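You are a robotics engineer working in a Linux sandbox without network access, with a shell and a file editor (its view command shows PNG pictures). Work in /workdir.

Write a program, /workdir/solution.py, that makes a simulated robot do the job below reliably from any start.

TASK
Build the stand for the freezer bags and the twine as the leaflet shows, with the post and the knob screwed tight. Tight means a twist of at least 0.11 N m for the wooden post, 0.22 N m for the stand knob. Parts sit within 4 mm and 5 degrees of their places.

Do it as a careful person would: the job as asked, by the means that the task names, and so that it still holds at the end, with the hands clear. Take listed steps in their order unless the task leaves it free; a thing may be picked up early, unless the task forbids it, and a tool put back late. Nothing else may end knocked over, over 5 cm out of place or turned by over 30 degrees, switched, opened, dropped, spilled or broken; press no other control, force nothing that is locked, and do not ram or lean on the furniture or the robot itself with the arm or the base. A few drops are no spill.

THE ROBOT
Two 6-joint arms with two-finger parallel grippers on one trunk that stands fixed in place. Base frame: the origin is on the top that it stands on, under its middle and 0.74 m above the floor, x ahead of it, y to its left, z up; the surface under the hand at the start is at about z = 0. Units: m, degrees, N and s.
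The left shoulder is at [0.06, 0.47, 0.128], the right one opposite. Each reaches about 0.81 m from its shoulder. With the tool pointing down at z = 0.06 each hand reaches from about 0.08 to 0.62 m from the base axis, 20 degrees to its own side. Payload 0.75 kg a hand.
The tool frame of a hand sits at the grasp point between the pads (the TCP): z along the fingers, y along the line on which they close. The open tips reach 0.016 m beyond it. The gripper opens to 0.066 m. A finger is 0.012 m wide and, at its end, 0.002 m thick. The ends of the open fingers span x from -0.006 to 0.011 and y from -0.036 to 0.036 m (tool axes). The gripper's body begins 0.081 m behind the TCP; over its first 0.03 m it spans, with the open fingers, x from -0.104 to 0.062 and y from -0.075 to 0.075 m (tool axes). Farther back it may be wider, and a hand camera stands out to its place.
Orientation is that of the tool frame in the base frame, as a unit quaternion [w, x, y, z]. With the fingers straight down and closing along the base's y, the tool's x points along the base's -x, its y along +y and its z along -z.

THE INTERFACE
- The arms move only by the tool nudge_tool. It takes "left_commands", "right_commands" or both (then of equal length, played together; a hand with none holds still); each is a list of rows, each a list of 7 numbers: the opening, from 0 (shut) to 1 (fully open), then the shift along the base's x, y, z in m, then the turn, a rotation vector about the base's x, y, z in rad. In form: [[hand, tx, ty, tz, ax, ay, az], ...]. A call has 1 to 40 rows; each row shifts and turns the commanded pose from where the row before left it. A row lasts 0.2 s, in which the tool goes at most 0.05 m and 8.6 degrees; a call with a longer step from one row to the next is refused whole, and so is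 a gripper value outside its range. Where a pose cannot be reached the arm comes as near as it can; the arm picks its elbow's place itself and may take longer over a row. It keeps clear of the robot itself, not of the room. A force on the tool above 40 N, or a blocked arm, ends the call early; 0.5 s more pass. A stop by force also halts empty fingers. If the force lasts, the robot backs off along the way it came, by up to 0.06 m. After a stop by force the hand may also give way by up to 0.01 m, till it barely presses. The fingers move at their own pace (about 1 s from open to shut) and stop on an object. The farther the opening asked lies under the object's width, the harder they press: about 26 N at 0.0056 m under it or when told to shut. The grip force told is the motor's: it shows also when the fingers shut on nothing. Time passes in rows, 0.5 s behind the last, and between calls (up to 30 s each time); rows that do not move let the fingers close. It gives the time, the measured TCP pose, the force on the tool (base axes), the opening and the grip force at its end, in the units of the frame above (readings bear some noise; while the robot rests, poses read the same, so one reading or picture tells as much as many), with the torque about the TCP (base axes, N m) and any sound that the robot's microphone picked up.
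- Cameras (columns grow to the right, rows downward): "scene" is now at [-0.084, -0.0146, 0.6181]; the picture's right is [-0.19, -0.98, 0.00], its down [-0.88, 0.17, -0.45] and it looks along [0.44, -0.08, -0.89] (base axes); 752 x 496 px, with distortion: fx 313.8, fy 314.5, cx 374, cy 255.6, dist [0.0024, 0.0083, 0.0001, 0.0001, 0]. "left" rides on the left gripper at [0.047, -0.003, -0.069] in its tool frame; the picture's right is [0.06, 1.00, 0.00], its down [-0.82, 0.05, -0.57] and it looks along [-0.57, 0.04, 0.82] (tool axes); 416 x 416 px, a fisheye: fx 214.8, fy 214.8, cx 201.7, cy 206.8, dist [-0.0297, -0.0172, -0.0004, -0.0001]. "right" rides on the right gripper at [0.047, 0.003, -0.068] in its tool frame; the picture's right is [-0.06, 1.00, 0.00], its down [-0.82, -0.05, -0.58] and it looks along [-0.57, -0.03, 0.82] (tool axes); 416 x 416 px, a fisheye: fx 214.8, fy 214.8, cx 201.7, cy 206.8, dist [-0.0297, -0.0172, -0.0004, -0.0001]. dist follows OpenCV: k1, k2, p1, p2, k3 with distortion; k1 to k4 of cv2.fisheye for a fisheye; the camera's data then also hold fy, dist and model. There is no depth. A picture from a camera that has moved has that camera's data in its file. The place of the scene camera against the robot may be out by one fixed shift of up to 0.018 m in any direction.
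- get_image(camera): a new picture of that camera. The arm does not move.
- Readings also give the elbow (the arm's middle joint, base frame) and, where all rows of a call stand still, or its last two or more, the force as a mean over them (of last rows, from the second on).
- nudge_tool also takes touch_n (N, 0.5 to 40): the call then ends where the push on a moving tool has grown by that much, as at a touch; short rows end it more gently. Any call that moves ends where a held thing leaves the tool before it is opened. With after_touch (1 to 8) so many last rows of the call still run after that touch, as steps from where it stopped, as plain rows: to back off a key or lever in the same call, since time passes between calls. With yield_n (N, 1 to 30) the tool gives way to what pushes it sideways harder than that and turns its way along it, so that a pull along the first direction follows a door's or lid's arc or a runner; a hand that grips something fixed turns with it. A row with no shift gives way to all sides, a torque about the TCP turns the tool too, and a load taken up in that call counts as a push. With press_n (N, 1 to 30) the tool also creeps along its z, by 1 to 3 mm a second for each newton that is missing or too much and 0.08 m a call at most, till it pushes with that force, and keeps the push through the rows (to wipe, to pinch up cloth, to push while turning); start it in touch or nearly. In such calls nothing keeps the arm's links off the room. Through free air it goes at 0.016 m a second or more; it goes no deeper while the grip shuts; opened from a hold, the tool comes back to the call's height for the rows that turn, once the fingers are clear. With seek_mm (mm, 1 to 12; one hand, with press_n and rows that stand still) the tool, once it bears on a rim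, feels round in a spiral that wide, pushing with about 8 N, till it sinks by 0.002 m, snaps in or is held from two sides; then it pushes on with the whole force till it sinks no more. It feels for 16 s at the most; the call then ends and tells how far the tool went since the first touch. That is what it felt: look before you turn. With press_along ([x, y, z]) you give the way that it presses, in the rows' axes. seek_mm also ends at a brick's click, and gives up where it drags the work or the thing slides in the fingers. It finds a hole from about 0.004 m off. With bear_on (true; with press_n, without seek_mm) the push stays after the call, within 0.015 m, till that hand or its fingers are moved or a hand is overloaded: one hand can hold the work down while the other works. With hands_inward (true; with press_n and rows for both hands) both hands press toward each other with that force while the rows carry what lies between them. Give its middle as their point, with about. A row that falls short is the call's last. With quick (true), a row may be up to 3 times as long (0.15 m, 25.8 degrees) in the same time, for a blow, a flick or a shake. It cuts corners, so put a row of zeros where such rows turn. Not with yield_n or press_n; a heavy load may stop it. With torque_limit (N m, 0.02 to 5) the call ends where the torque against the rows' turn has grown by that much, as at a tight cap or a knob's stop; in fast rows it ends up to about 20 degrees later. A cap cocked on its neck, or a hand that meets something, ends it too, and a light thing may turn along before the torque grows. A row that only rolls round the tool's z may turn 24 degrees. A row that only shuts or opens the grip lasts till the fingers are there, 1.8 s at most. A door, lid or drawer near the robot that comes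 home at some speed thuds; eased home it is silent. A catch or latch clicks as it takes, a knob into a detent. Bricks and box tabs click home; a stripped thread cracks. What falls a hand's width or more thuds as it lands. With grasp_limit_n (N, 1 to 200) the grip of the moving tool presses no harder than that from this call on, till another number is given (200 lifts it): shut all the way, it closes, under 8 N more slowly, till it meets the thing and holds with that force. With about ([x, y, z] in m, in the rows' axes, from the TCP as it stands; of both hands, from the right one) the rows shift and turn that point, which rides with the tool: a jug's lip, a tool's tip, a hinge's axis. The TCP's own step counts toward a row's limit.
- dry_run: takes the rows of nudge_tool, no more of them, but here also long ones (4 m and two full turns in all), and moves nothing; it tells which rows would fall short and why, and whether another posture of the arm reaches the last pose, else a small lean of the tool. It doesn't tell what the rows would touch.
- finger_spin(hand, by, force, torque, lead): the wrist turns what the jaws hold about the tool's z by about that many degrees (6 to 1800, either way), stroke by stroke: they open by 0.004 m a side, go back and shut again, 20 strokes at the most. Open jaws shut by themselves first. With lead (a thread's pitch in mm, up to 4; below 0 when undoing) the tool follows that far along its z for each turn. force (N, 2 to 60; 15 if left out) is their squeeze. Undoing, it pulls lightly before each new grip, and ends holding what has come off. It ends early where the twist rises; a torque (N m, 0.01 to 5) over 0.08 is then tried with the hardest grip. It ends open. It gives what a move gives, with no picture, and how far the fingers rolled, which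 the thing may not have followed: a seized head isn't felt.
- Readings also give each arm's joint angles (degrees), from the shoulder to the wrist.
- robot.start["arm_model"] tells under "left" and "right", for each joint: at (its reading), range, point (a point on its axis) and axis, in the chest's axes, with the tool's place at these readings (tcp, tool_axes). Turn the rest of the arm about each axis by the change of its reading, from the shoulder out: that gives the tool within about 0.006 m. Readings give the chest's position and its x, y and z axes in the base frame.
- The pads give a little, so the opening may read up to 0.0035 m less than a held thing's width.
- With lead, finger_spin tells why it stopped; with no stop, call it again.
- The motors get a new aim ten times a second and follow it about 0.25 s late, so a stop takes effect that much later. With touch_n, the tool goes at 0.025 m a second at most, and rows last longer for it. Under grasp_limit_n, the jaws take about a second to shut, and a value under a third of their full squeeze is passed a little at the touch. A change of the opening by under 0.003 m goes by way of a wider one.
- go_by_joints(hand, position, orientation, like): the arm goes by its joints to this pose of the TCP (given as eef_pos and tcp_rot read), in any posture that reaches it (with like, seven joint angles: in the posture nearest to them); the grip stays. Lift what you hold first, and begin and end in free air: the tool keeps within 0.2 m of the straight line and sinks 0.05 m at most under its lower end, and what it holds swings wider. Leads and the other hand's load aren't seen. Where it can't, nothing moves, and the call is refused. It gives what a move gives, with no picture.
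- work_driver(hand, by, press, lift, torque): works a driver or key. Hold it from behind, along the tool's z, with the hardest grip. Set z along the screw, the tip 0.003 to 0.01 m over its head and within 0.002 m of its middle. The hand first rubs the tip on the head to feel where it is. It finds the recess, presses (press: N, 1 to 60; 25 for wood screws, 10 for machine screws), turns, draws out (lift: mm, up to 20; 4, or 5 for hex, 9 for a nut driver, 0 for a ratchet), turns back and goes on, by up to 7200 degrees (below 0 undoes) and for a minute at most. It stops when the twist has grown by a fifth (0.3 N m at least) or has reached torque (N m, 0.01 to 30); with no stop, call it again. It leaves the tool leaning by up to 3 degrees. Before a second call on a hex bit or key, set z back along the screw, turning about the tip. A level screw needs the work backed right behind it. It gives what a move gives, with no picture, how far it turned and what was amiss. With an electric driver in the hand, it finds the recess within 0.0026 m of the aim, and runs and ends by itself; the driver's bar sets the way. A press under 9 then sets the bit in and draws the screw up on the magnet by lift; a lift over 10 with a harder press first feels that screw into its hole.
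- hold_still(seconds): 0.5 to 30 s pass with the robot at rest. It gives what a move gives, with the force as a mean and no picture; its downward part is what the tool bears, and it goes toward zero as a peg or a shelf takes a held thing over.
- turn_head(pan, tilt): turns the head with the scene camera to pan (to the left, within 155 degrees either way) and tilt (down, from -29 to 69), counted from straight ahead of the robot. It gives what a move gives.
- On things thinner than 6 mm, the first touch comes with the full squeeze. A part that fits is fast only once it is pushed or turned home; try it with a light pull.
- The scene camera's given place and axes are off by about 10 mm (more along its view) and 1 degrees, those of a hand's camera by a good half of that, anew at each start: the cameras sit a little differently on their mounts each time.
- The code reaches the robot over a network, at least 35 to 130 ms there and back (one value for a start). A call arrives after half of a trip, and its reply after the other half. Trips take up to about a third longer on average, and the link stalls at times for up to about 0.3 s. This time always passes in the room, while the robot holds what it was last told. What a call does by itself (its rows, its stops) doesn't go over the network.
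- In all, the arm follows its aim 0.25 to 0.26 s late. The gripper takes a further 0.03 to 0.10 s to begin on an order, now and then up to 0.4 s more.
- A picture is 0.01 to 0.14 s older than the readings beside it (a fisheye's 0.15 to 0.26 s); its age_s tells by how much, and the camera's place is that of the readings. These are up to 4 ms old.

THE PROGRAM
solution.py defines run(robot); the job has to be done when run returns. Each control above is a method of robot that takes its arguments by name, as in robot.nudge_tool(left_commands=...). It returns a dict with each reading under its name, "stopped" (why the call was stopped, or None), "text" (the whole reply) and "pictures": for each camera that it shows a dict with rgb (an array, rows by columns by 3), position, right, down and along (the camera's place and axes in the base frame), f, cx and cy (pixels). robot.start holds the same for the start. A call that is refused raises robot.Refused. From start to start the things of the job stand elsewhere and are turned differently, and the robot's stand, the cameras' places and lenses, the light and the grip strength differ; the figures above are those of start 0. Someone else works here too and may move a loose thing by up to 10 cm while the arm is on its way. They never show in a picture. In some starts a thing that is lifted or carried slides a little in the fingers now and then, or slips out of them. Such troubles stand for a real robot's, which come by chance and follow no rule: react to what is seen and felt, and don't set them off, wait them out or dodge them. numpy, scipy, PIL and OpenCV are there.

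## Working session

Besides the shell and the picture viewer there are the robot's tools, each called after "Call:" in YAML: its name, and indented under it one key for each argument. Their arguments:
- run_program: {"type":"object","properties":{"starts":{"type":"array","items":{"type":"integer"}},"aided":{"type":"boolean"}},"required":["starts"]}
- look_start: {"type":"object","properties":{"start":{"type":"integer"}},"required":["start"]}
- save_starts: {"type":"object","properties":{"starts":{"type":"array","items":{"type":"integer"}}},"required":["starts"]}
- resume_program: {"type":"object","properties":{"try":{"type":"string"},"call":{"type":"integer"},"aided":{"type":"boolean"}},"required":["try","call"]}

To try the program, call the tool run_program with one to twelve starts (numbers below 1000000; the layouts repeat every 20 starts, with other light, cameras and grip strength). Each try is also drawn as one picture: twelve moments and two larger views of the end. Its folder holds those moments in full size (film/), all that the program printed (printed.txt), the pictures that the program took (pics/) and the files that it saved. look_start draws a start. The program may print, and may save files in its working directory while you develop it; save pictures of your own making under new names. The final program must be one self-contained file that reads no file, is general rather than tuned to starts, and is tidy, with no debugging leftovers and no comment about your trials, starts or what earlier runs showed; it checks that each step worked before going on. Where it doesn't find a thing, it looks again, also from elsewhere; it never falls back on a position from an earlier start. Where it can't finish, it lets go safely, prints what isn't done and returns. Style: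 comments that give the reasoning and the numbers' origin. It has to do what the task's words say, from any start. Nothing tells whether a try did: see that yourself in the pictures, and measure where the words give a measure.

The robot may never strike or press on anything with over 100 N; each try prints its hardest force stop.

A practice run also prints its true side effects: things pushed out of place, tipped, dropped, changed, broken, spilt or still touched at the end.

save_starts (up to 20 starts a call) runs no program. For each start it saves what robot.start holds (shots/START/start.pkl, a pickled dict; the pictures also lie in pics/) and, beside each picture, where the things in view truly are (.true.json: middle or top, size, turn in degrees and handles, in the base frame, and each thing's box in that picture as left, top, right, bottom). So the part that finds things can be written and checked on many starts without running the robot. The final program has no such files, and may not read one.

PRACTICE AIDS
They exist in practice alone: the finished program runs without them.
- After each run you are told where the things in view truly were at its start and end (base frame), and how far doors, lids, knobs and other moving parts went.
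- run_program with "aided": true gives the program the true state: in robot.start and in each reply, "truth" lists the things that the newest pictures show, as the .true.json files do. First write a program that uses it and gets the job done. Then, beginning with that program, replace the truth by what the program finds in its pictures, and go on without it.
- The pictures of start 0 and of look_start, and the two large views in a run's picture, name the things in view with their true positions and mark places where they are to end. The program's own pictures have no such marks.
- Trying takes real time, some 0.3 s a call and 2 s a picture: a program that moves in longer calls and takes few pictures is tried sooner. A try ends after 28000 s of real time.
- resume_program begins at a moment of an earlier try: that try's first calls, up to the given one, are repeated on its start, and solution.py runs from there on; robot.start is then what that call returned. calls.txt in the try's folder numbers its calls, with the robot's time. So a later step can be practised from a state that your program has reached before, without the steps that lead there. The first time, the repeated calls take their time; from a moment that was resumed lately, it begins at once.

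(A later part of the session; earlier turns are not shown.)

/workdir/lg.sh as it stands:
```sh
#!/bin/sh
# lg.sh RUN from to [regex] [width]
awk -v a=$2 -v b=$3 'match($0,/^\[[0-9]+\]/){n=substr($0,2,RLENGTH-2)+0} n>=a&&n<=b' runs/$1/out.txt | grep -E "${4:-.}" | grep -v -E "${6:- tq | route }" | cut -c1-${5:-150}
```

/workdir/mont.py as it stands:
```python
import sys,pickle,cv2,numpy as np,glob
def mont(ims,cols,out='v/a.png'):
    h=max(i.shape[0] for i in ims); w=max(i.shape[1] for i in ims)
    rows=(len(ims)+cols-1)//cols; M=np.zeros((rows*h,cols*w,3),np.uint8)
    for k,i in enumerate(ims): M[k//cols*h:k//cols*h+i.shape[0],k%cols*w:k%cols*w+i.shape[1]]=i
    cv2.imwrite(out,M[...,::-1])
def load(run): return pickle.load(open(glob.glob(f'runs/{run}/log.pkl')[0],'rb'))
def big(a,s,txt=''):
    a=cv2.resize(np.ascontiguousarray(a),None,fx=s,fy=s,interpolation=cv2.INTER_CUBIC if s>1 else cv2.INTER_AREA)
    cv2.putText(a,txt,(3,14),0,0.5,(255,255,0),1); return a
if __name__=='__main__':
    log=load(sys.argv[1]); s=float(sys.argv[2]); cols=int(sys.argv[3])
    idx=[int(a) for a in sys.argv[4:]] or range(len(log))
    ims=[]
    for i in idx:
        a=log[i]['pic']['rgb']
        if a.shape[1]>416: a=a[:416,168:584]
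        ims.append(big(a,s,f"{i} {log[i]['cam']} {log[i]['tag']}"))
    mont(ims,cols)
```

```bash
cd /workdir && cat src/80_job.py && cat src/50_robot.py
```

```text
# ---------------------------------------------------------------- the job

ATTEMPTS = 8  # at each step; a knob that has fallen on its head alone takes three


class Job:
    """Builds the stand, step by step as the leaflet shows."""

    def __init__(self, robot):
        self.link, self.world = Link(robot), World()
        self.head, self.arms = Head(self.link), [Arm(self.link, side) for side in SHOULDERS]
        self.bearings = Bearings(self.world.stand, [*self.arms, self.head])
        self.workers = [Worker(arm, self.world, self.bearings) for arm in self.arms]

    def views(self):
        """Further views of the table: with the head turned, and then with each hand."""
        for pan in (-55, 55, -115, 115):
            yield self.head.look(pan, self.arms)
        for inward in (55, 15, 95):
            for worker in self.workers:
                yield worker.look_out(inward * DEG)

    def find_stand(self, view):
        world, stand = self.world, self.world.stand
        if stand.pose is not None and self.bearings.sight(self.head, view, world.things(stand)):
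            return
        score, T = Finder(view, stand, world).find()
        if score < POSSIBLE:
            raise Trouble("the base is nowhere to be seen")
        stand.pose = T
        self.bearings.sight(self.head, view, world.things(stand), [0.03])

    def survey(self, wanted=None):
        """Looks over the table with both hands out of the way, and further if the wanted part is in doubt."""
        world, held = self.world, [arm.load for arm in self.arms]
        for worker in self.workers:
            worker.withdraw()
        view = self.head.look(0, self.arms)
        self.find_stand(view)
        for item in world.items[1:]:
            if item.on_stand:
                item.pose = world.goal(item)
            elif item not in held:
                best, views = Finder(view, item, world).find(), self.views()
                while item is wanted and best[0] < SURE and (other := next(views, None)):
                    best = max(best, Finder(other, item, world).find(), key=first)
                if best[0] >= (POSSIBLE if item.pose is None else SURE):
                    item.pose = best[1]
                    item.on_stand = world.over_seat(item)
        if wanted and wanted.pose is None and wanted not in held:
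            raise Trouble(f"the {wanted.name} is nowhere to be seen")

    def prepare(self):
        """Finds the base, and on it the errors of all cameras. What was seen with those errors is forgotten."""
        try:
            self.survey()
            for worker in self.workers:
                worker.calibrate()
                worker.withdraw()
        finally:
            for item in self.world.things(self.world.stand):
                item.pose = None

    def draw_near(self):
        """Slides the base to where the hands reach it well, if that gains 13 mm or more and there is room."""
        world, stand = self.world, self.world.stand
        self.survey()
        shifts = grid(*[np.linspace(-0.15, 0.15, 51)] * 2, [0])
        strains = strain(shifted(stand.pose, shifts))
        order = np.argsort(strains + 0.15 * norm(shifts))
        marble = apply(stand.pose, grid(np.linspace(-1, 1, 13) * MARBLE.length / 2,
                                        np.linspace(-1, 1, 7) * MARBLE.width / 2, [0.008]))
        for shift in shifts[order[strains[order] < strain(stand.pose, 0.013)]]:
            way = marble + np.linspace(0, 1, 9)[:, None, None] * shift
            room = np.array([thing.distance(way).min(1) for thing in [TRUNK, *world.things(stand)]])
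            if np.all(room >= np.minimum(room[:, :1], 0.018)):
                return self.nearest(stand).draw_base(shift)

    def choose_sides(self):
        """The base is the same end for end, so the roll and the spool each get the handier rod."""
        world, costs = self.world, []
        for _ in range(2):
            world.roll.seat, world.spool.seat = world.spool.seat, world.roll.seat
            costs.append(sum(min(self.plan(part)[0], 100) for part in (world.roll, world.spool)
                             if part.pose is not None))
        if costs[0] < costs[1]:
            world.roll.seat, world.spool.seat = world.spool.seat, world.roll.seat

    def plan(self, part, onward=Planner.seating):
        """The grasp that suits both a part's place and where it goes next: cost, worker, part's pose, tool pose."""
        poses, choices = [part.pose], []
        if part.shape in (ROLL, SPOOL):
            # They are the same end for end.
            poses = [T for T in part.either_end(part.pose) if T[2, 2] > -0.5]
        for T in poses:
            holds, own = grasps(part, T)
            for worker in self.workers:
                cost, tools = worker.planner.handle(part, T, holds, rise_out(part))
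                if (able := cost < np.inf).any():
                    cost[able] += own[able] + onward(worker.planner, part, holds[able])[0]
                choices.append((cost.min(), worker, T, tools[cost.argmin()]))
        return min(choices, key=first)

    def fetch(self, part):
        """Takes a part in a grasp that can seat it, or else in one that can turn it over. Gives the worker."""
        if part.misses or part.pose[2, 2] < 0.9:
            self.alone(self.nearest(part)).examine(part)
        if part is self.world.roll and not part.on_stand:
            self.choose_sides()
        for onward in (Planner.seating, Planner.parking):
            cost, worker, part.pose, tool = self.plan(part, onward)
            if cost < np.inf:
                self.alone(worker).take(part, tool)
                return worker
        part.forget()
        raise Trouble(f"no hand can get hold of the {part.name}")

    def nearest(self, item):
        return min(self.workers, key=lambda worker: norm(item.foot - SHOULDERS[worker.arm.side]))

    def alone(self, worker):
        """Gets the other arm out of a worker's way."""
        for other in self.workers:
            if other is not worker:
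                other.withdraw()
        return worker

    def fit(self, part):
        """Puts a part in its place. One that seemed amiss gets a second look before it is taken off again."""

        def sits(worker):
            # 4 mm are allowed, and a view is good to about 1.2 mm across and twice that in height.
            return norm((worker.inspect(part) - Z * part.seat.thread) * [1, 1, 0.5]) < 0.0028

        self.survey(part)
        if part.on_stand and sits(self.nearest(part)):
            return
        worker = next((worker for worker in self.workers if worker.arm.load is part), None) or self.fetch(part)
        worker.seat()
        if not sits(worker):
            raise Trouble(f"the {part.name} does not sit right")

    def tighten(self, part):
        worker = self.alone(self.nearest(part))
        worker.screw(part)
        if norm(worker.inspect(part)) > 0.0035:
            raise Trouble(f"the {part.name} is not right down")

    def add(self, part):
        self.fit(part)
        if part.seat.torque:
            self.tighten(part)
        self.world.attach(part)

    def attempt(self, step, *arguments):
        """Does a step, and starts it over after a trouble. Every second time, a held part is set down first."""
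        for count in range(1, ATTEMPTS + 1):
            try:
                self.recover(empty_handed=count % 2 == 1)
                return step(*arguments)
            except Trouble as trouble:
                if count == ATTEMPTS:
                    raise
                print("Trying again, since", trouble)

    def recover(self, empty_handed):
        """Brings both hands up into free air, shut on nothing but a part that they carry."""
        for worker in self.workers:
            arm = worker.arm
            if arm.load and not worker.holds(arm.load.shape.width):
                arm.load = None
            if not arm.load and arm.opening == 0:
                arm.jaws(min(arm.width + 0.014, FULL_OPENING))
            worker.leave()
            if arm.load and empty_handed:
                worker.set_down()

    def build(self):
        for worker in self.workers:
            self.attempt(worker.wake)
        self.attempt(self.prepare)
        self.attempt(self.draw_near)
        for part in self.world.parts:
            self.attempt(self.add, part)

    def stand_back(self):
        for worker in self.workers:
            worker.withdraw()


def run(robot):
    job = Job(robot)
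    for stage in (job.build, lambda: job.attempt(job.stand_back)):
        try:
            stage()
        except Trouble as trouble:
            print("Given up, since", trouble)
    missing = [part.name for part in job.world.parts if part in job.world.items]
    print("Not fitted: " + ", ".join(missing) if missing else "The stand is built.")
# ---------------------------------------------------------------- the robot


class Link:
    """The robot's controls, and its newest readings."""

    def __init__(self, robot):
        self.robot, self.reading = robot, robot.start

    def call(self, control, **arguments):
        try:
            reply = getattr(self.robot, control)(**arguments)
        except self.robot.Refused as refusal:
            raise Trouble(f"the robot refused {control}: {refusal}") from refusal
        if "left_eef_pos" in reply:
            self.reading = reply
        return reply

    def picture(self, camera):
        # A picture is up to 0.26 s old, so the camera has to have been at rest for that long.
        self.call("hold_still", seconds=0.5)
        return View(self.call("get_image", camera=camera)["pictures"][camera])


class Arm:
    """One arm. Its poses are true ones: the readings, corrected by what its camera has shown."""

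    # The motors' readings are off by an angle at each joint (most at the wrist) and a shift.
    SPREAD = np.r_[np.array([1, 0.5, 0.3, 3, 1.8, 1.8]) * DEG, 0.006, 0.004, 0.003]

    def __init__(self, link, side):
        self.link, self.side = link, side
        self.mount = MOUNTS[side]
        self.error = np.zeros(9)
        self.trim = np.eye(4)  # what the last sight of the base showed beyond that error
        self.command = self.read
        self.opening = min(self.width, FULL_OPENING)
        # The part in the hand, and its pose in the tool frame: as last seen, and as it was taken.
        self.load = self.grip = self.taken = None

    @property
    def read(self):
        quaternion = np.roll(self.link.reading[self.side + "_tcp_rot"], -1)
        return pose(self.link.reading[self.side + "_eef_pos"], Rotation.from_quat(quaternion).as_matrix())

    @property
    def angles(self):
        return joints(self.side, self.read)

    @property
    def width(self):
        return self.link.reading[self.side + "_grip_width"]

    @property
    def twist(self):
        """The torque with which the tool turns what it holds clockwise."""
        return -np.dot(self.link.reading[self.side + "_wrist_torque"], self.read[:3, 2])

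    @property
    def tool(self):
        return self.frames(self.angles)[-1] @ self.trim

    def frames(self, q):
        return shifted(np.array(chain(self.side, q + self.error[:6])), self.error[6:])

    def motors(self, tool):
        """The joint readings at which the tool truly has this pose."""
        return joints(self.side, shifted(tool @ inv(self.trim), -self.error[6:])) - self.error[:6]

    def bearing(self, point):
        return heading(point - SHOULDERS[self.side])

    def balls(self, q, width, loaded=True, links=(2,)):
        """Spheres that cover the hand, its load and the forearm (link 2) at joint readings q."""
        frames, finger = self.frames(q), FINGER_BALLS + [0, width / 2, 0, 0]
        sets = [(frames[5], np.vstack([finger, finger * [1, -1, 1, 1], HAND_BALLS]))]
        sets += [(frames[index], LINK_BALLS) for index in links]
        if loaded and self.load:
            sets.append((frames[5] @ self.grip, self.load.shape.balls()))
        return (np.concatenate([apply(T, rows[:, :3]) for T, rows in sets], -2),
                np.concatenate([rows[:, 3] for _, rows in sets]))

    def sensitivity(self, pivot):
        """How the camera's pose, as a step about the pivot, changes with the error."""
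        frames = self.frames(self.angles)
        axes, points = np.einsum("nij,nj->ni", frames[:, :3, :3], JOINT_AXES), frames[:, :3, 3]
        return np.block([[np.cross(axes, pivot - points).T, np.eye(3)], [axes.T, np.zeros((3, 3))]])

    def look(self):
        view = self.link.picture(self.side)
        view.pose = self.tool @ self.mount
        Fingers(self.width).hide(view, self.tool)
        return view

    def play(self, commands):
        """Runs commanded poses as rows."""
        for start in range(0, len(commands), 40):
            rows, last = [], self.command
            for command in commands[start:start + 40]:
                rows.append([self.opening / FULL_OPENING, *gap(last, command, last[:3, 3]).tolist()])
                last = command
            reply = self.link.call("nudge_tool", **{self.side + "_commands": rows})
            stopped = reply["stopped"] or "".join(key for key in reply if "out of reach" in key)
            self.command = last
            if stopped:
                self.anchor()
                raise Trouble(f"the {self.side} arm stopped: {stopped}")

    def anchor(self):
        """Sets the command outright. Rows only change it, and after a stop it is known but roughly."""
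        self.command = shifted(self.read, Z * 0.006)  # the tool hangs about that far under it
        self.link.call("go_by_joints", hand=self.side, position=self.command[:3, 3].tolist(),
                       orientation=list(self.link.reading[self.side + "_tcp_rot"]))

    def slack(self, q):
        """How far each joint's command has to lead for it to turn backward, and forward.

        As measured in slow moves: shoulder and elbow are lifted against a friction that grows
        with the hand's overhang, and come down almost by themselves."""
        places = self.frames(q)[:, :3, 3]
        overhangs = norm((places[4:].mean(0) - places[1:3]) * FLAT)
        return (-np.r_[0.1, [3.6, 2.9] * overhangs, 0.1, 0.15, 0.1] * DEG,
                np.r_[0.1, -0.7 * overhangs, 0.1, 0.15, 0.1] * DEG)

    def drive(self, q, pace):
        """Takes all joints' commands evenly to q, by at most pace (m) and 7.5 degrees a row."""
        ends = joints(self.side, self.command), q
        way = forward(self.side, np.linspace(*ends, 11))
        steps = np.array([gap(a, b, a[:3, 3]) for a, b in zip(way, way[1:])])
        count = int(10 * max(norm(steps[:, :3]).max() / pace, norm(steps[:, 3:]).max() / (7.5 * DEG))) + 1
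        self.play(forward(self.side, np.linspace(*ends, count + 1)[1:]))

    def swing_to(self, q):
        """A long move through free air, to the joint readings q."""
        self.drive(q + np.where(q < self.angles, *self.slack(q)), 0.025)

    def creep(self, step, pivot):
        """A short move (see moved). A joint that has to turn about gets its whole lead at once."""
        q, goal = self.angles, self.motors(moved(self.tool, step, pivot))
        lead, (backward, onward) = joints(self.side, self.command) - q, self.slack(q)
        self.drive(goal + np.where(goal < q, np.minimum(lead, backward), np.maximum(lead, onward)), 0.007)

    def relax(self):
        """Takes off whatever the tool pushes with."""
        self.drive(self.angles + np.mean(self.slack(self.angles), 0), 0.007)

    def settle(self, tool, point=(0, 0, 0), within=0.001):
        """Edges sideways till a point of the tool frame is right over or under where it has to go."""
        tool = shifted(tool, Z * (apply(self.tool, point) - apply(tool, point)))
        for _ in range(14):
            pivot = apply(self.tool, point)
            step = gap(self.tool, tool, pivot)
            if norm(step[:2]) < within and norm(step[3:]) < 0.4 * DEG + 4 * within:
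                break
            self.creep(0.8 * step, pivot)

    def glide(self, tool, point=(0, 0, 0)):
        """Goes straight up or down to a pose, steering a point of the tool frame.

        Friction shows as up to 5 N on the way down, so 8 N mean that something bears the tool.
        Then, or if the tool does not follow, the push is taken off and the result is False."""
        way = np.sign(apply(tool, point)[2] - apply(self.tool, point)[2])
        gone = behind = borne = 0
        while behind < 0.015 and borne < 8:
            pivot = apply(self.tool, point)
            step = gap(self.tool, tool, pivot)
            left = way * step[2]
            if left < 0.001:
                return True
            # Short strides at the start, and at the end of a way down.
            stride = min(np.clip(gone / 2 if way > 0 else min(gone, left / 2), 0.003, 0.012), max(left, 0.002))
            self.creep(np.r_[0.7 * step[:2], way * stride, 0.7 * step[3:]], pivot)
            went = way * (apply(self.tool, point)[2] - pivot[2])
            gone, behind = gone + went, 0 if went > 0.5 * stride else behind + min(stride - went, stride)
            borne = self.link.reading[self.side + "_force"][2] if way < 0 else 0
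        self.relax()
        return False

    def roll_to(self, angle, pace=20 * DEG):
        """Rolls the wrist alone, to a reading of its joint."""
        change = angle - joints(self.side, self.command)[5]
        self.play(self.command @ spin(Z, np.linspace(0, change, int(abs(change) / pace) + 2)[1:]))

    def jaws(self, opening):
        if abs(opening - self.opening) > 0.001:
            self.opening = float(opening)
            self.play([self.command] * 3)


class Head:
    """The scene camera. Its error is a shift, and a turn about its own axes."""

    SPREAD = np.r_[[0.013] * 3, [1 * DEG] * 3]

    def __init__(self, link):
        self.link = link
        self.error = np.zeros(6)
        self.read = self.mount = self.trim = np.eye(4)
        self.first_views = {}

    @property
    def tool(self):
        return shifted(self.read @ pose(axes=rot(self.error[3:])), self.error[:3])

    def sensitivity(self, pivot):
        axes = self.read[:3, :3]
        return np.block([[np.eye(3), np.cross(axes.T, pivot - self.read[:3, 3]).T], [np.zeros((3, 3)), axes]])

    def look(self, pan, arms):
        # Tilted by 66 degrees it shows the table from the leaflet to behind the shoulders.
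        if norm(np.subtract(self.link.reading["head pan, tilt"], [pan, 66])) > 1:
            self.link.call("turn_head", pan=pan, tilt=66)
        view = self.link.picture("scene")
        self.read = view.pose
        view.pose, view.earlier = self.tool, self.first_views.setdefault(pan, view)
        view.cover(TRUNK.rows)
        for arm in arms:
            view.cover(np.column_stack(arm.balls(arm.angles, arm.width, links=(1, 2))))
        return view


class Bearings:
    """A Kalman filter over the stand's place and the errors of all three cameras.

    The base is large, sharp-edged and level, so each sight of it says where a camera truly is."""

    def __init__(self, stand, cameras):
        self.stand = stand
        self.covariance = np.diag(np.concatenate([np.zeros(3)] + [c.SPREAD for c in cameras]) ** 2)
        ends = 3 + np.cumsum([len(c.SPREAD) for c in cameras])
        self.slots = {c: slice(end - len(c.SPREAD), end) for c, end in zip(cameras, ends)}

    def sight(self, camera, view, screens, drifts=(0.0003, 0.015)):
        """Takes in a view of the stand and corrects the view's pose. False if it isn't there.

        The stand is loose; it is allowed the first of the drifts (m) that explains the view."""
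        trim, camera.trim = camera.trim, np.eye(4)
        view.pose = camera.tool @ camera.mount
        pivot = self.stand.foot.copy()
        H = np.zeros((6, len(self.covariance)))
        H[[0, 1, 5], [0, 1, 2]] = 1
        H[:, self.slots[camera]] = -camera.sensitivity(pivot)
        # What the error model leaves over: 0.7 mm and 0.25 degrees at the tool.
        lever = np.eye(6)
        lever[:3, 3:] = np.cross(np.eye(3), pivot - camera.tool[:3, 3]).T
        jitter = lever @ doubt(0.0007, 0.25 * DEG) @ lever.T
        for drift in drifts:
            covariance = self.covariance.copy()
            covariance[:3, :3] += np.diag([drift, drift, 2 * drift / MARBLE.length]) ** 2
            expected = H @ covariance @ H.T + jitter
            fit = search(view, self.stand.shape, self.stand.pose, expected, screens)
            noise = inv(fit.information + 1e-3 * fit.prior)
            measured, weight = noise @ (fit.information + fit.prior) @ fit.step, inv(expected + noise)
            # A corner of the stand confirms its place; to move it takes more. 28 is the chi-square
            # that six degrees of freedom pass once in 10000.
            if (fit.count > max(0.65 * fit.visible, 22) and measured @ weight @ measured < 28 if drift < 0.001
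                    else fit.count > 35 and fit.support > 0.72):
                break
        else:
            camera.trim = trim
            view.pose = camera.tool @ camera.mount
            return False
        gain = covariance @ H.T @ weight
        change, self.covariance = gain @ measured, covariance - gain @ H @ covariance
        self.stand.pose = moved(self.stand.pose, H[:, :3] @ change[:3], pivot)
        for other, slot in self.slots.items():
            other.error += change[slot]
        camera.trim = inv(camera.tool) @ self.stand.pose @ inv(fit.pose) @ view.pose @ inv(camera.mount)
        view.pose = camera.tool @ camera.mount
        return True
```

```bash
cd /workdir && cat t70.py; echo ------; cat t72.py; echo ------; cat dv.py; echo -----; cat dev.py | head -150
```

```text
# end-to-end see_load with pretended slides
from dv import *
import k,types
name=sys.argv[1]; shape=getattr(k,name.split('_')[0]); D=[d for d in held(name) if (norm(d['err'])<6 and d['tilt']<4) or (d['run']=='046_start219' and d['n']<310)]
D=[d for i,d in enumerate(D) if i%int(sys.argv[2])==0 or (d['run']=='046_start219' and d['n']<310)]
NS=types.SimpleNamespace; part=NS(shape=shape,tall=shape.height>shape.width,name=name); top=Z*shape.height
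R=[]; slides=(0,8,18,34) if part.tall else (0,4,8,12)
for d in D:
    v=d['v'](); r=[]; true=d['pose']
    if d['run']=='046_start219' and d['n']<310 and shape is ROD: true=shifted(d['guess'],-Z*.028)
    for slide in slides:
        dz=(apply(true,top)-apply(d['guess'],top))[2]; g=inv(d['tool'])@(shifted(d['guess'],Z*(dz+slide/1000)) if slide else d['guess'])
        w=NS(arm=NS(load=part,tool=d['tool'],taken=g,grip=g),holds=lambda w:True)
        try: Worker.see_load(w,v); T=d['tool']@w.arm.grip; r.append((apply(T,top)-apply(true,top))[2]*1e3 if shape is ROD else norm((T-true)[:3,3])*1e3)
        except Trouble: r.append(np.nan)
    R.append(r)
    if not np.all(np.abs(r)<7) or d['run']=='046_start219' and shape is ROD: print(d['run'],d['n'],np.round(r,1))
R=np.abs(R); print(name,len(R),slides,'>2.5',np.sum(R>2.5,0),'>4',np.sum(R>4,0),'>7',np.sum(R>7,0),'trouble',np.isnan(R).sum(0))
------
from dv import *
import k,types
NS=types.SimpleNamespace
for name in sys.argv[1:]:
  shape=getattr(k,name.split('_')[0]); part=NS(shape=shape,name=name); mid=Z*shape.height/2; R=[]
  for d in [d for d in held(name) if d['tilt']<4][::1 if name=='ROD_POINT' else 2]:
    g=inv(d['tool'])@d['guess']; w=NS(arm=NS(load=part,tool=d['tool'],taken=g,grip=g),holds=lambda w:True)
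    try: Worker.see_load(w,d['v']())
    except Trouble: print('trouble',d['run'],d['n'],d['err']); continue
    e=d['err']+(apply(d['tool']@w.arm.grip,mid)-apply(d['pose'],mid))*1e3; R.append([norm(d['err'][:2]),d['err'][2],norm(e[:2]),e[2]])
    if abs(e[2])>6 or abs(d['err'][2])>6: print(d['run'],d['n'],d['err'],e.round(1))
  print(name,'old xy,z new xy,z\n',np.percentile(R,[2,10,50,90,98],axis=0).T.round(1))
------
from k import *
from mont import *
np.set_printoptions(precision=4,suppress=True,linewidth=170)
def mm(v): return (np.asarray(v)*1e3).round(1)
def dg(v): return (np.asarray(v)/DEG).round(2)
def start(i): return pickle.load(open(f'shots/{i}/start.pkl','rb'))
def draw(view,items,s=2,txt='',rgb=None):
    a=big(np.clip(view.rgb if rgb is None else rgb,0,255).astype(np.uint8),s,txt)
    for k,(shape,T) in enumerate(items):
        o=placed(T,shape.outline(apply(inv(T),view.eye))); p=view.project(o[:,0])
        for u in p[view.shows(p)]: cv2.circle(a,tuple((((u+.5)*s-.5)*16).astype(int).tolist()),16,[(255,0,0),(0,255,0),(255,0,255),(0,255,255),(255,255,0)][k%5],-1,cv2.LINE_AA,4)
    return a
def logged(run,tag,k=-1):
    l=[l for l in load(run) if l['tag']==f'c{tag}'][0]; v=View(l['pic']); f=l['fits'][k]; v.pose=f['view']; v.blind=f['blind'].astype(np.float32); return l,v,f
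def held(s):
    D=pickle.load(open(f'held_{s}.pkl','rb'))
    for d in D:
        def view(d=d):
            v=View(d['pic']); v.pose=d['view']; v.blind=np.unpackbits(d['blind']).reshape(416,416).astype(np.float32); return v
        d['v']=view; d['tool']=pose(d['pivot'],(d['view']@inv(MOUNTS[d['side']]))[:3,:3])
    return D
-----

# ======== dev hooks (print only; the program itself never uses the truth)
import sys, pickle, time, traceback
np.set_printoptions(precision=3,suppress=True,linewidth=200)
LOG=[]; TRUTH=[[]]; NC=[0]; FITS=[]
NAMES={'marble base':'marble base','post':'wooden post','bag roll':'freezer bag roll','twine spool':'twine spool','yoke':'wooden yoke','knob':'stand knob','post tray':'post tray','refill tray':'refill tray','leaflet':'bag stand leaflet','rod':'pointed rod'}
def mm(v): return '('+' '.join(f'{x:.1f}' for x in np.ravel(v)*1e3)+')'
def dg(v): return '<'+' '.join(f'{x:.1f}' for x in np.ravel(v)/DEG)+'>'
def P(*a): print(f'[{NC[0]}]',*a)
_call=Link.call
def _c(self,control,**kw):
    NC[0]+=1; r=_call(self,control,**kw)
    if r.get('truth'): TRUTH[0]=r['truth']
    if r.get('stopped'): P('  stopped:',r['stopped'][:150])
    for k in r:
        if not k.startswith(('left_','right_','chest','head p')) and k not in('t','stopped','text','truth','pictures','taken','stops so far') and not k.startswith('stopped') and 'joints allow' not in k: P('  KEY',k,':',str(r[k])[:150])
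    if control=='get_image':
        LOG.append(dict(cam=kw['camera'],tag=f'c{NC[0]}',pic=r['pictures'][kw['camera']],r={k:v for k,v in self.reading.items() if k not in('pictures','text','truth')},truth=r.get('truth'),fits=[]))
    return r
Link.call=_c
def truth(item,T):
    h=item.shape.height/2 if hasattr(item.shape,'height') else .02
    c=apply(T,Z*h); ts=sorted([t for t in TRUTH[0] if t['name']==NAMES[item.name]],key=lambda t:norm(c-t['centre']))
    return (ts[0] if ts else None),c
def terr(item,T):
    if T is None: return 'None'
    t,c=truth(item,T)
    return f"err{mm(c-t['centre'])} tilt{t['tilt']} z{t['foot_top_z'][0]}" if t else ''
def seat_err(p):
    t,_=truth(p,p.pose); b=[t for t in TRUTH[0] if t['name']=='marble base']
    if not t or not b: return ''
    d=rot(-Z*b[0]['yaw']*DEG)@(np.array(t['centre'])-b[0]['centre']); d[0]=abs(d[0])-abs(p.seat.pose[0,3]); return f'true{mm(d[:2])}'
_search=search
def search(view,shape,guess,covariance,screens=(),pivot=None):
    cov=covariance
    f=_search(view,shape,guess,cov,screens,pivot); FITS.append(f)
    if LOG:
        o=placed(f.pose,shape.outline(apply(inv(f.pose),view.eye)))
        LOG[-1]['fits'].append(dict(px=view.project(o[:,0]),shape=[k for k,v in globals().items() if v is shape],guess=guess.copy(),cov=cov,pivot=pivot,view=view.pose.copy(),pose=f.pose,blind=view.blind>0,support=f.support))
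    return f
def sup(n=1): return '/'.join(f'{f.support:.2f}:{f.count:.0f}' for f in FITS[-n:])
def wrap(cls,name,after=None,before=None):
    f=getattr(cls,name)
    def g(s,*a,**k):
        b=before(s,*a,**k) if before else None
        try: r=f(s,*a,**k)
        except Trouble:
            if after and cls is Worker: P('  FAILED',name,sup(2))
            raise
        if after: after(s,r,b,*a,**k)
        return r
    setattr(cls,name,g)
wrap(Bearings,'sight',lambda s,r,b,c,v,*a,**k:P(' sight',getattr(c,'side','head'),r,sup(),'moved',mm((s.stand.foot-b)[:2]),terr(s.stand,s.stand.pose),'trim',mm(c.trim[:3,3]),dg(rotvec(c.trim[:3,:3]))),lambda s,*a,**k:s.stand.foot.copy())
wrap(Worker,'spot',lambda s,r,b,v,p,*a,**k:P(' spot',p.name,sup(),'moved',mm(apply(p.pose,Z*p.shape.height/2)-apply(b,Z*p.shape.height/2)),dg(p.pose[:2,2]),terr(p,p.pose)),lambda s,v,p,*a,**k:p.pose)
wrap(Worker,'see_load',lambda s,r,b,v:P(' load',sup(2),'w',s.arm.width,'slid',mm(gap(b,s.arm.grip,0*Z)[:3]),dg(gap(b,s.arm.grip,0*Z)[3:]),terr(s.arm.load,s.arm.tool@s.arm.grip)),lambda s,v:s.arm.grip)
TR=[]; LAGS=[]
def _nd(s,r,b,step,pivot):
    d=gap(b,s.tool,pivot); TR.append(f"{abs(step[2])*1e3:.0f}/{d[2]*np.sign(step[2]+1e-9)*1e3:.0f}/{norm(step[:2]/(.7 if step[2] else .8)-d[:2])*1e3:.1f}")
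    LAGS.append(dict(n=NC[0],side=s.side,q=s.angles,cmd=joints(s.side,s.command),step=step,did=d,F=s.link.reading[s.side+'_force'],load=s.load and s.load.name))
wrap(Arm,'creep',_nd,lambda s,*a,**k:s.tool)
def _lw(s,r,b,*a):
    if TR and (s.load or not r): P('  glide',r,' '.join(TR[-10:]),'F',s.link.reading[s.side+'_force'][2])
wrap(Arm,'glide',_lw,lambda *a,**k:TR.clear())
wrap(Worker,'see_foot',lambda s,r,b,v:P(' foot',dg(gap(b,s.arm.grip,0*Z)[3:]),terr(s.arm.load,s.arm.tool@s.arm.grip)),lambda s,v:s.arm.grip)
HELD={}
def _pl(s,r,b,rows):
    if not s.load or not TRUTH[0]: HELD.pop(s.side,None); return
    t,_=truth(s.load,s.tool@s.grip)
    if not t: return
    c=apply(inv(s.frames(s.angles)[-1]),t['centre']); o=HELD.get(s.side); HELD[s.side]=c,t['tilt']
    if o is not None and (norm(c-o[0])>.006 or abs(c-o[0])[2]>.003): P(' SLIDE',s.load.name,mm(c-o[0]),'tilt',o[1],t['tilt'],'w',s.width,'rows',len(rows))
wrap(Arm,'play',lambda s,r,b,c:_pl(s,r,b,c))
wrap(Planner,'route',lambda s,r,b,t:P('  route',s.arm.side,len(r),f'{time.process_time()-b:.1f}s',(r[-1]/DEG).round()),lambda *a:time.process_time())
wrap(Worker,'measure',lambda s,r,b,v,p,*a:P(' inspect',p.name,r is not None and mm(r),seat_err(p)))
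wrap(Worker,'examine',lambda s,r,b,p:P(' examine',p.name,'axis',p.pose[:3,2].round(2),round(np.arccos(p.pose[2,2])/DEG),terr(p,p.pose),'was',terr(p,b)),lambda s,p:p.pose)
wrap(Job,'plan',lambda s,r,b,p,o=None:o and P(' plan',o.__name__,round(r[0],1),r[1].arm.side,'grasp',mm((inv(r[2])@r[3])[:3,3]),'lean',round(np.arctan2(-(inv(r[2])@r[3])[2,0],-(inv(r[2])@r[3])[2,2])/DEG)))
wrap(Worker,'turn',lambda s,r,b,*a:P(' turn',r,mm(s.arm.tool[:3,3]-s.world.stand.foot),'F',s.arm.link.reading[s.arm.side+'_force']))
def _roll(s,r,b,a,*x,**k):
    if abs(a-b)<20*DEG: P('  tq',round(s.twist,3),'lag',dg(joints(s.side,s.command)[5]-s.angles[5]),dg(s.angles[5]),[t['yaw'] for t in TRUTH[0] if t['name'] in('wooden post','stand knob','marble base')])
wrap(Arm,'roll_to',_roll,lambda s,*a,**k:s.angles[5])
wrap(Finder,'find',lambda s,r,b:r[0]<.6 and P('  find',s.item.name,round(r[0],2),terr(s.item,r[1]),f'{time.process_time()-b:.1f}s'),lambda s:time.process_time())
wrap(Job,'survey',lambda s,r,b,w=None:P('survey',' '.join(f"{i.name.split()[-1][:4]}:"+('None' if i.pose is None else (lambda t,c:f"{norm((c-t['centre'])[:2])*1e3:.0f}" if t else mm(c[:2]))(*truth(i,i.pose))) for i in s.world.items if i.name!='leaflet')))
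def _step(s,step,*a):
    P('==',step.__name__,*[p.name for p in a],'t',s.link.reading['t'])
wrap(Job,'attempt',None,_step)
_run=run
class Tee:
    def __init__(s,so): s.f=open('out.txt','w',buffering=1); s.so=so; s.b=''
    def write(s,t):
        s.f.write(t); s.b+=t
        if s.b.endswith('\n'):
            if not s.b.startswith('['): s.so.write(f'[{NC[0]}] '+s.b[:160].rstrip()+'\n')
            s.b=''
    def flush(s): pass
def run(robot):
    so=sys.stdout; sys.stdout=Tee(so)
    try:
        TRUTH[0]=robot.start.get('truth') or []; _run(robot)
    except Exception: traceback.print_exc(file=sys.stdout.f); print('CRASH')
    finally: pickle.dump(LOG,open('log.pkl','wb')); pickle.dump(LAGS,open('lags.pkl','wb')); sys.stdout=so
```

```bash
cd /workdir && ./lg.sh 053_start262 55 125 '' 170; sed -n 1,80p src/40_find.py
```

```text
[65]  spot post 0.86:65 moved (0.4 0.2 -0.2) <0.7 0.2> err(-5.4 1.1 -1.5) tilt0 z0.004
[74]  SLIDE post (4.9 -0.2 16.0) tilt 0 0 w 0.0232 rows 1
[78]  SLIDE post (-0.6 -0.0 3.7) tilt 0 2 w 0.0225 rows 2
[78]   glide True 3/1/1.1 3/2/1.2 3/5/0.3 4/5/0.4 6/5/0.6 9/8/0.4 12/12/0.9 12/12/0.6 11/11/1.2 F -5.0
[80]  load 0.71:61/0.73:61 w 0.0225 slid (9.3 -0.0 34.1) <-0.3 -0.4 0.1> err(-5.8 0.4 -17.3) tilt2 z0.044
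[81]  SLIDE post (3.2 8.9 -0.5) tilt 2 2 w 0.0225 rows 17
[83]  load 0.76:65/0.90:74 w 0.0225 slid (-1.4 0.2 -0.9) <0.2 -0.3 -0.1> err(-5.3 0.0 -15.3) tilt2 z0.097
[83]  sight left True 0.99:125 moved (-0.4 0.1) err(-7.0 1.2 0.0) tilt0 z0.0 trim (0.2 -0.0 0.4) <0.0 0.0 -0.0>
[90]   glide True 3/4/2.6 4/5/1.3 8/8/0.4 4/4/1.1 3/4/1.1 F 1.9
[92]  load 0.72:62/0.68:60 w 0.0225 slid (0.2 -0.1 0.2) <-0.0 -0.2 0.0> err(-5.8 -0.1 -16.2) tilt2 z0.071
[92]  sight left True 0.98:122 moved (-0.1 -0.0) err(-7.2 1.2 0.0) tilt0 z0.0 trim (0.1 -0.1 0.1) <0.0 0.0 0.0>
[95]   glide True 3/5/0.7 3/5/0.3 2/4/1.4 F 2.3
[100]   glide True 3/4/1.0 4/4/0.5 3/4/0.5 F 1.6
[102]  load 0.70:60/0.72:62 w 0.0225 slid (1.9 -0.0 1.3) <-0.0 -0.5 0.0> err(-7.2 1.1 -17.7) tilt2 z0.044
[102]  sight left True 0.97:119 moved (-0.2 -0.2) err(-7.4 1.0 0.0) tilt0 z0.0 trim (0.1 0.1 0.0) <0.1 -0.1 0.0>
[111]  sight left True 0.99:123 moved (-0.1 0.0) err(-7.5 1.0 0.0) tilt0 z0.0 trim (0.0 0.0 0.2) <0.0 -0.1 -0.0>
[111]  spot post 0.12:11 moved (0.0 0.0 0.0) <0.0 0.0> err(167.5 -82.0 100.0) tilt90 z-0.003
[111]  inspect post False true(83.8 174.6)
[115]  sight left True 0.86:134 moved (-0.4 -0.0) err(-7.8 1.0 0.0) tilt0 z0.0 trim (-0.4 -0.3 -0.1) <0.1 0.1 0.1>
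[115]  spot post 0.22:20 moved (0.0 0.0 0.0) <0.0 0.0> err(167.2 -82.0 100.0) tilt90 z-0.003
[115]  inspect post False true(83.8 174.6)
[118]  sight left True 0.88:139 moved (-0.3 -0.0) err(-8.2 1.0 0.0) tilt0 z0.0 trim (-0.1 -0.2 -0.1) <0.0 0.0 -0.0>
[118]  spot post 0.31:29 moved (0.0 0.0 0.0) <0.0 0.0> err(166.8 -82.0 100.0) tilt90 z-0.003
[118]  inspect post False true(83.8 174.6)
[121]  sight left True 0.89:149 moved (-0.2 0.2) err(-8.3 1.2 0.0) tilt0 z0.0 trim (-0.1 0.0 0.1) <0.0 0.1 0.0>
[121]  spot post 0.29:26 moved (0.0 0.0 0.0) <0.0 0.0> err(166.7 -81.8 100.0) tilt90 z-0.003
[121]  inspect post False true(83.8 174.6)
[121]  sight left True 0.89:149 moved (-0.1 0.1) err(-8.5 1.3 0.0) tilt0 z0.0 trim (-0.1 0.0 0.1) <0.0 0.1 0.0>
Trying again, since the post does not sit right
[125]  sight head True 0.93:70 moved (-0.0 0.0) err(-8.5 1.3 0.0) tilt0 z0.0 trim (-0.0 0.0 -0.0) <-0.0 -0.0 -0.0>
[125]   find leaflet 0.59  2.4s
[125] survey base:9 roll:12 tray:9 tray:10 post:185 rod:9 rod:9 spoo:10 yoke:9 knob:10
# ---------------------------------------------------------------- what is on the table

# Where things are looked for: as far as either arm reaches.
TABLE = np.array([[-0.2, -0.6], [0.62, 0.6]])
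# The robot's own fixtures: the camera's pole, which leans back, and the arms' pedestals.
TRUNK = Balls([[0, 0, 0, 0.055]] + [[-z / 3, 0, z, 0.028] for z in np.arange(0.04, 0.45, 0.03)]
              + [[x, y, z, radius] for y in (-0.47, 0.47)
                 for x, z, radius in ((0.06, -0.01, 0.115), (0.06, 0.12, 0.07), (-0.09, 0, 0.08))])
# Scores of Finder: things in plain view get 0.6 and more, chance likenesses up to about 0.5.
SURE, POSSIBLE = 0.6, 0.3


class Trouble(Exception):
    """A step did not work out."""


class Item(Thing):
    """A named thing on the table; its pose is None while that isn't known.

    marks are pairs of a colour and points in its frame that show that colour from any side.
    headings (degrees) say how it may be turned."""

    def __init__(self, name, shape, marks, headings=(0, 360)):
        super().__init__(shape, None)
        self.name, self.marks, self.headings = name, marks, headings
        self.rests = [pose()]  # the ways in which it can rest on the table
        self.on_stand = False
        self.misses = []  # places that it has left, or at which a close look did not find it

    def forget(self):
        self.misses.append(self.foot)
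        self.pose, self.on_stand = None, False

    def lost(self):
        """Forgets where it was, and gives the trouble to raise."""
        self.forget()
        return Trouble(f"the {self.name} is not where it was")

    def credit(self, T):
        """A factor that counts against a place for each miss there."""
        return 0.75 ** sum(norm(place - T[:3, 3]) < 0.015 for place in self.misses)

    def upright(self, T):
        """Whether it is a round thing on end, whose heading can't be seen and doesn't matter."""
        return isinstance(self.shape, Round) and abs(T[2, 2]) > 0.9


class Seat:
    """Where a part belongs, in the base's frame.

    mouth is the height at which its foot meets the stud, socket or rod, and play about how far
    it may end off that one's middle. A threaded part at first stands higher by thread, and is
    tight at the torque."""

    def __init__(self, x, z, mouth, play=0.0007, thread=0.0, torque=None):
        self.pose, self.mouth, self.play, self.thread, self.torque = pose([x, 0, z]), mouth, play, thread, torque

    @property
    def entry(self):
        """How far the part goes down from the mouth without being turned."""
        return self.mouth - self.pose[2, 3] - self.thread


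class Part(Item):
    """An item that goes onto the stand. holds are the heights over its foot at which to grip it."""

    def __init__(self, name, shape, marks, seat, holds):
        super().__init__(name, shape, marks)
        self.seat, self.holds, self.middle = seat, holds, Z * shape.height / 2
        self.tall = shape.height > shape.width
        # The turns that leave it looking the same.
        self.twins = spin(Z, np.arange(0, 360, 15 if isinstance(shape, Round) else 180) * DEG)
        if isinstance(shape, Round):
            self.rests.append(pose(Z * shape.radius, rot(Y * 90 * DEG)) @ pose(-self.middle))
        if shape is ROD:
            # Toppled from the rack, it may slope down from that.
            self.rests.append(pose(Z * (shape.radius + 0.01), rot(Y * 106 * DEG)) @ pose(-self.middle))
        self.fallen = False
        self.left_pointing = 0 * Z  # the direction of its axis when the fingers last let go of it
        # 7 mm on either side is twice what the hand strays on its way down.
```

```bash
cd /workdir && cat src/60_plan.py; grep -n "^POST\|^ROD\|^ROLL\|^SPOOL\|^KNOB\|^YOKE\|^FINGERTIP" -A2 src/30_shapes.py src/35_hand.py
```

```text
# ---------------------------------------------------------------- keeping clear

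# A part waits this far over the stud, socket or rod that it is to go onto.
HOVER = 0.016
# The robot stops its arms about this far from its own body.
BERTH = 0.022
# About how far the hand goes when a joint turns by one radian.
LEVERS = np.array([0.5, 0.5, 0.4, 0.2, 0.25, 0.1])


def grasps(part, T):
    """Tool poses in a part's frame that close across it as it rests at T, and a cost for each.

    Drawn back, the fingertips stay off what the part rests on. A fallen part is held near its
    middle, lest it swing in the fingers, and from whatever side is free."""
    if T[2, 2] < 0.9:
        holds, backs = part.shape.height * np.array([0.5, 0.65, 0.35, 0.8]), [0, 0.005, 0.009, 0.012]
        leans = np.arange(-180, 180, 15) * DEG
    elif part.tall:
        holds, backs, leans = part.holds, [0], [0, 0.3, 0.55, 0.8, 1.05]
    else:
        holds, backs, leans = part.holds, [0.009, 0.012], [0, 0.3, 0.55, 0.8, 1.05, -0.3, -0.55, -0.8]
    choices = grid(range(len(holds)), range(len(backs)), leans)
    poses = [pose(Z * holds[int(hold)], aimed(0, lean, 0)) @ pose(-Z * backs[int(back)])
             for hold, back, lean in choices]
    return np.array(poses), choices[:, 0] + 3 * choices[:, 1]


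def squeezed(part, grip):
    """A part's pose in the tool frame once the pads have pushed it into their middle and square to them."""
    across = unit(Y - grip[1, 2] * grip[:3, 2]) if isinstance(part.shape, Round) else grip[:3, 1] * np.sign(grip[1, 1])
    grip = turned(grip, swing(across, Y), 0 * Z)
    return shifted(grip, -Y * grip[1, 3])


def rise_over(part, T, tools):
    """How far the open hand has to go up from a grasp till its tips are well over the part."""
    balls = part.shape.balls()
    return np.max(apply(T, balls[:, :3])[:, 2] + balls[:, 3]) + FINGERTIP + 0.014 - tools[..., 2, 3]


def rise_out(part):
    """How far a part is lifted from where it stood: off the stand, out of the rack, or over a tray's rim."""
    return part.seat.entry + HOVER if part.on_stand else 0.06 if part.shape in (POST, ROD) else 0.04


def strain(base, spare=0.0):
    """By how much the base, at each of these poses, is too far off for easy work.

    Upright on the knob, a hand reaches 0.51 m from its shoulder, and one of the two has to.
    Leaned only so far that its camera still shows the socket, it brings a rod 0.63 m."""
    places = apply(base, np.outer([0, -SOCKET_X, SOCKET_X], X))
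    reaches = norm((places[..., None, :] - list(SHOULDERS.values())) * FLAT) - spare
    return 5 * np.maximum(reaches[..., 0, :].min(-1) - 0.495, 0) + np.maximum(reaches.max((-1, -2)) - 0.615, 0)


class Planner:
    """Finds poses and paths for one arm that keep clear of the things on the table."""

    def __init__(self, arm, world):
        self.arm, self.world = arm, world

    def room(self, q, width, loaded=True, target=None):
        """The clearance of each of the arm's spheres at joint readings q; the target is one more thing in the way."""
        centres, radii = self.arm.balls(q, width, loaded)
        distance = np.minimum(self.world.distance(centres), TRUNK.distance(centres) - BERTH)
        return np.minimum(distance, target.distance(centres) if target else 1) - radii

    def costs(self, tools, rises, opening, target=None):
        """How awkward it is to come straight down to each tool pose; infinite where it can't be done."""
        heights = np.broadcast_to(rises, tools.shape[:-2])[..., None] * np.linspace(0, 1, 5)
        q = self.arm.motors(shifted(tools[..., None, :, :], heights[..., None] * Z))
        ease = np.minimum(q - JOINT_LOW, JOINT_HIGH - q).min((-1, -2))
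        able = (ease > 0) & (np.abs(np.diff(q, axis=-2)).max((-1, -2)) < 30 * DEG) & (tools[..., 2, 2] < 0.1)
        q = q[able][:, ::2]
        room = self.room(q, opening, False, target).min(-2)
        # Each close pass counts, and so do nearness to a joint's limit and a twisted wrist. The
        # steep terms keep a margin, since a part never sits in the fingers quite as planned.
        least, ease = room.min(-1), ease[able]
        cost = (np.exp(-room / 0.005).sum(-1) + 2 * np.exp(-ease / (8 * DEG)) + np.abs(q[:, 0, [3, 5]]) @ [0.5, 0.1]
                + 8 * np.exp(-least / 0.0015) + 12 * np.exp(-ease / (2 * DEG)))
        result = np.full(able.shape, np.inf)
        result[able] = np.where(least > -0.001, cost, np.inf)
        return result

    def handle(self, part, T, holds, lift, watched=None):
        """For each grasp, the least cost of the hand at the part in pose T, and its tool pose.

        The camera should have a clear view of the watched point."""
        tools = T @ part.twins @ holds[:, None]
        cost = self.costs(tools, np.maximum(lift, rise_over(part, T, tools)), part.opening, Thing(part.shape, T))
        if watched is not None:
            rays = np.linspace((tools @ self.arm.mount)[..., :3, 3] + Z * lift, watched, 12)[:-2]
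            cost += 4 * np.clip(1 - self.world.distance(rays).min(0) / 0.015, 0, 1.5)
        best = np.arange(len(holds)), cost.argmin(1)
        return cost[best], tools[best]

    def seating(self, part, holds):
        """The same for the part on the stand.

        Fingers straight along a part guide it best; leaned, the hand reaches further and higher.
        Leaned backward, or too far for a rod, its camera would not see the foot. Nor would it
        see a top that reaches back past it, 65 mm behind the pads."""
        goal, entry, rod = self.world.goal(part), part.seat.entry, part.shape is ROD
        cost, tools = self.handle(part, goal, holds, entry + HOVER, apply(goal, Z * entry) if rod else None)
        leans = np.arctan2(-holds[:, 2, 0], -holds[:, 2, 2])
        blind = (leans < (-0.2 if part.tall else -1.4)) | (leans > (1.25 if rod else 1.7))
        blind |= apply(inv(holds), [2 * part.middle])[:, 0, 2] < -0.065
        return np.where(blind, np.inf, cost + 5 * leans**2), tools

    def parking(self, part, holds, height=0.0):
        """The same for the part over a free patch of the table: on its foot if that can be, but a rod on its side."""
        places = grid(np.arange(0.05, 0.46, 0.02), np.arange(-0.5, 0.51, 0.02), [0.01])
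        off_reach = np.abs(norm((places - SHOULDERS[self.arm.side]) * FLAT) - 0.33)
        place = places[np.argmax(np.minimum(self.world.crowding(places, part), 0.12) - 0.5 * off_reach)]
        lying = [spin(Z, turn * DEG) @ rest for rest in part.rests[1:2] for turn in range(0, 360, 60)]
        rests = shifted(np.array(part.rests[:1] + lying), place * FLAT + Z * height)
        costs, tools = map(np.array, zip(*[self.handle(part, T, holds, 0.04) for T in rests]))
        costs[0] += 30 if part.shape is ROD else -30
        best = costs.argmin(0), np.arange(len(holds))
        return costs[best], tools[best]

    def route(self, tool):
        """Joint readings that lead to a tool pose by straight pieces in joint space.

        The shortest path through random postures is tested, and what is blocked struck out,
        till one is clear. The clearance asked for tapers off toward ends that have less."""
        ends, width = np.array([self.arm.angles, self.arm.motors(tool)]), self.arm.width
        at_ends = self.room(ends, width).min(-1)

        def clear(a, b, clearance):
            q = np.linspace(a, b, int(np.abs(b - a) @ LEVERS / 0.012) + 2)
            needed = np.min(at_ends - 0.003 + 0.1 * norm((q[:, None] - ends) * LEVERS), 1)
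            return np.all(self.room(q, width).min(-1) > np.minimum(needed, clearance))

        random = np.random.default_rng(0)
        # On its way the hand strays by up to 12 mm, and things are known to about 10 mm.
        for clearance, count in ((0.035, 150), (0.02, 400), (0.01, 400)):
            nodes = ends[0] + np.clip(random.uniform(-0.3, 1.3, (count, 1)), 0, 1) * (ends[1] - ends[0])
            # Mostly raised at the shoulder, with the wrist keeping the hand's lean.
            change = random.uniform([-0.5, -1, -0.6, 0, -0.3, -0.5], [0.5, 0.1, 0.8, 0, 0.3, 0.5], (count, 6))
            change[:, 4] -= change[:, 1] + change[:, 2]
            nodes = np.clip(nodes + random.uniform(0.1, 1, (count, 1)) * change, JOINT_LOW, JOINT_HIGH)
            nodes = np.vstack([ends, nodes[self.room(nodes, width).min(-1) > clearance]])
            lengths = norm((nodes[:, None] - nodes) * LEVERS) + 0.03
            for _ in range(300):
                onward = dijkstra(lengths, indices=1, return_predecessors=True)[1]
                path = [0]
                while onward[path[-1]] >= 0:
                    path.append(onward[path[-1]])
                blocked = [(a, b) for a, b in zip(path, path[1:]) if not clear(nodes[a], nodes[b], clearance)]
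                if not blocked:
                    break
                for a, b in blocked:
                    lengths[a, b] = lengths[b, a] = 0
            if path[-1] == 1 and not blocked:
                return nodes[path[1:]]
        raise Trouble(f"no clear way for the {self.arm.side} arm")


src/30_shapes.py:161:YOKE = Slab(0.168, 0.036, 0.010, [(-SOCKET_X, 0.006), (0, 0.005), (SOCKET_X, 0.006)])
src/30_shapes.py-162-STUD = Round((4, 0), (4, 40))
src/30_shapes.py:163:POST = Round((12, 0), (12, 140), (4, 140), (4, 162))
src/30_shapes.py:164:ROD = Round((5, 0), (5, 167), (2, 177))
src/30_shapes.py:165:ROLL = Round((21.8, 1), (23.5, 3), (23.5, 127), (21.8, 129), (10, 130), bores=(8.8, 8.8), stripes=(44, 86))
src/30_shapes.py:166:SPOOL = Round((22, 2), (25.3, 5), (25.3, 95), (22, 98), (10, 100), bores=(8.7, 8.7))
src/30_shapes.py:167:KNOB = Round((17.2, 0), (17, 24), bores=(4.5, 0))
src/30_shapes.py-168-
src/30_shapes.py-169-# The rack is part of its tray; the post and the two rods stand in it at these places.
--
src/30_shapes.py:172:POST_TRAY = Group([Thing(Tray(0.198, 0.188, Tray.RIM), pose()), Thing(RACK, pose([0, 0.04, Tray.FLOOR]))])
src/30_shapes.py-173-# The refill tray has two pegs, 43 mm from its rim, and two bars that bear the yoke.
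src/30_shapes.py-174-PEG, PEG_PLACES, PEG_GAP, BAR_TOP = Round((6, 0), (6, 20)), grid([-0.05, 0.05], [0.04], [0]), 0.043, 0.016
```

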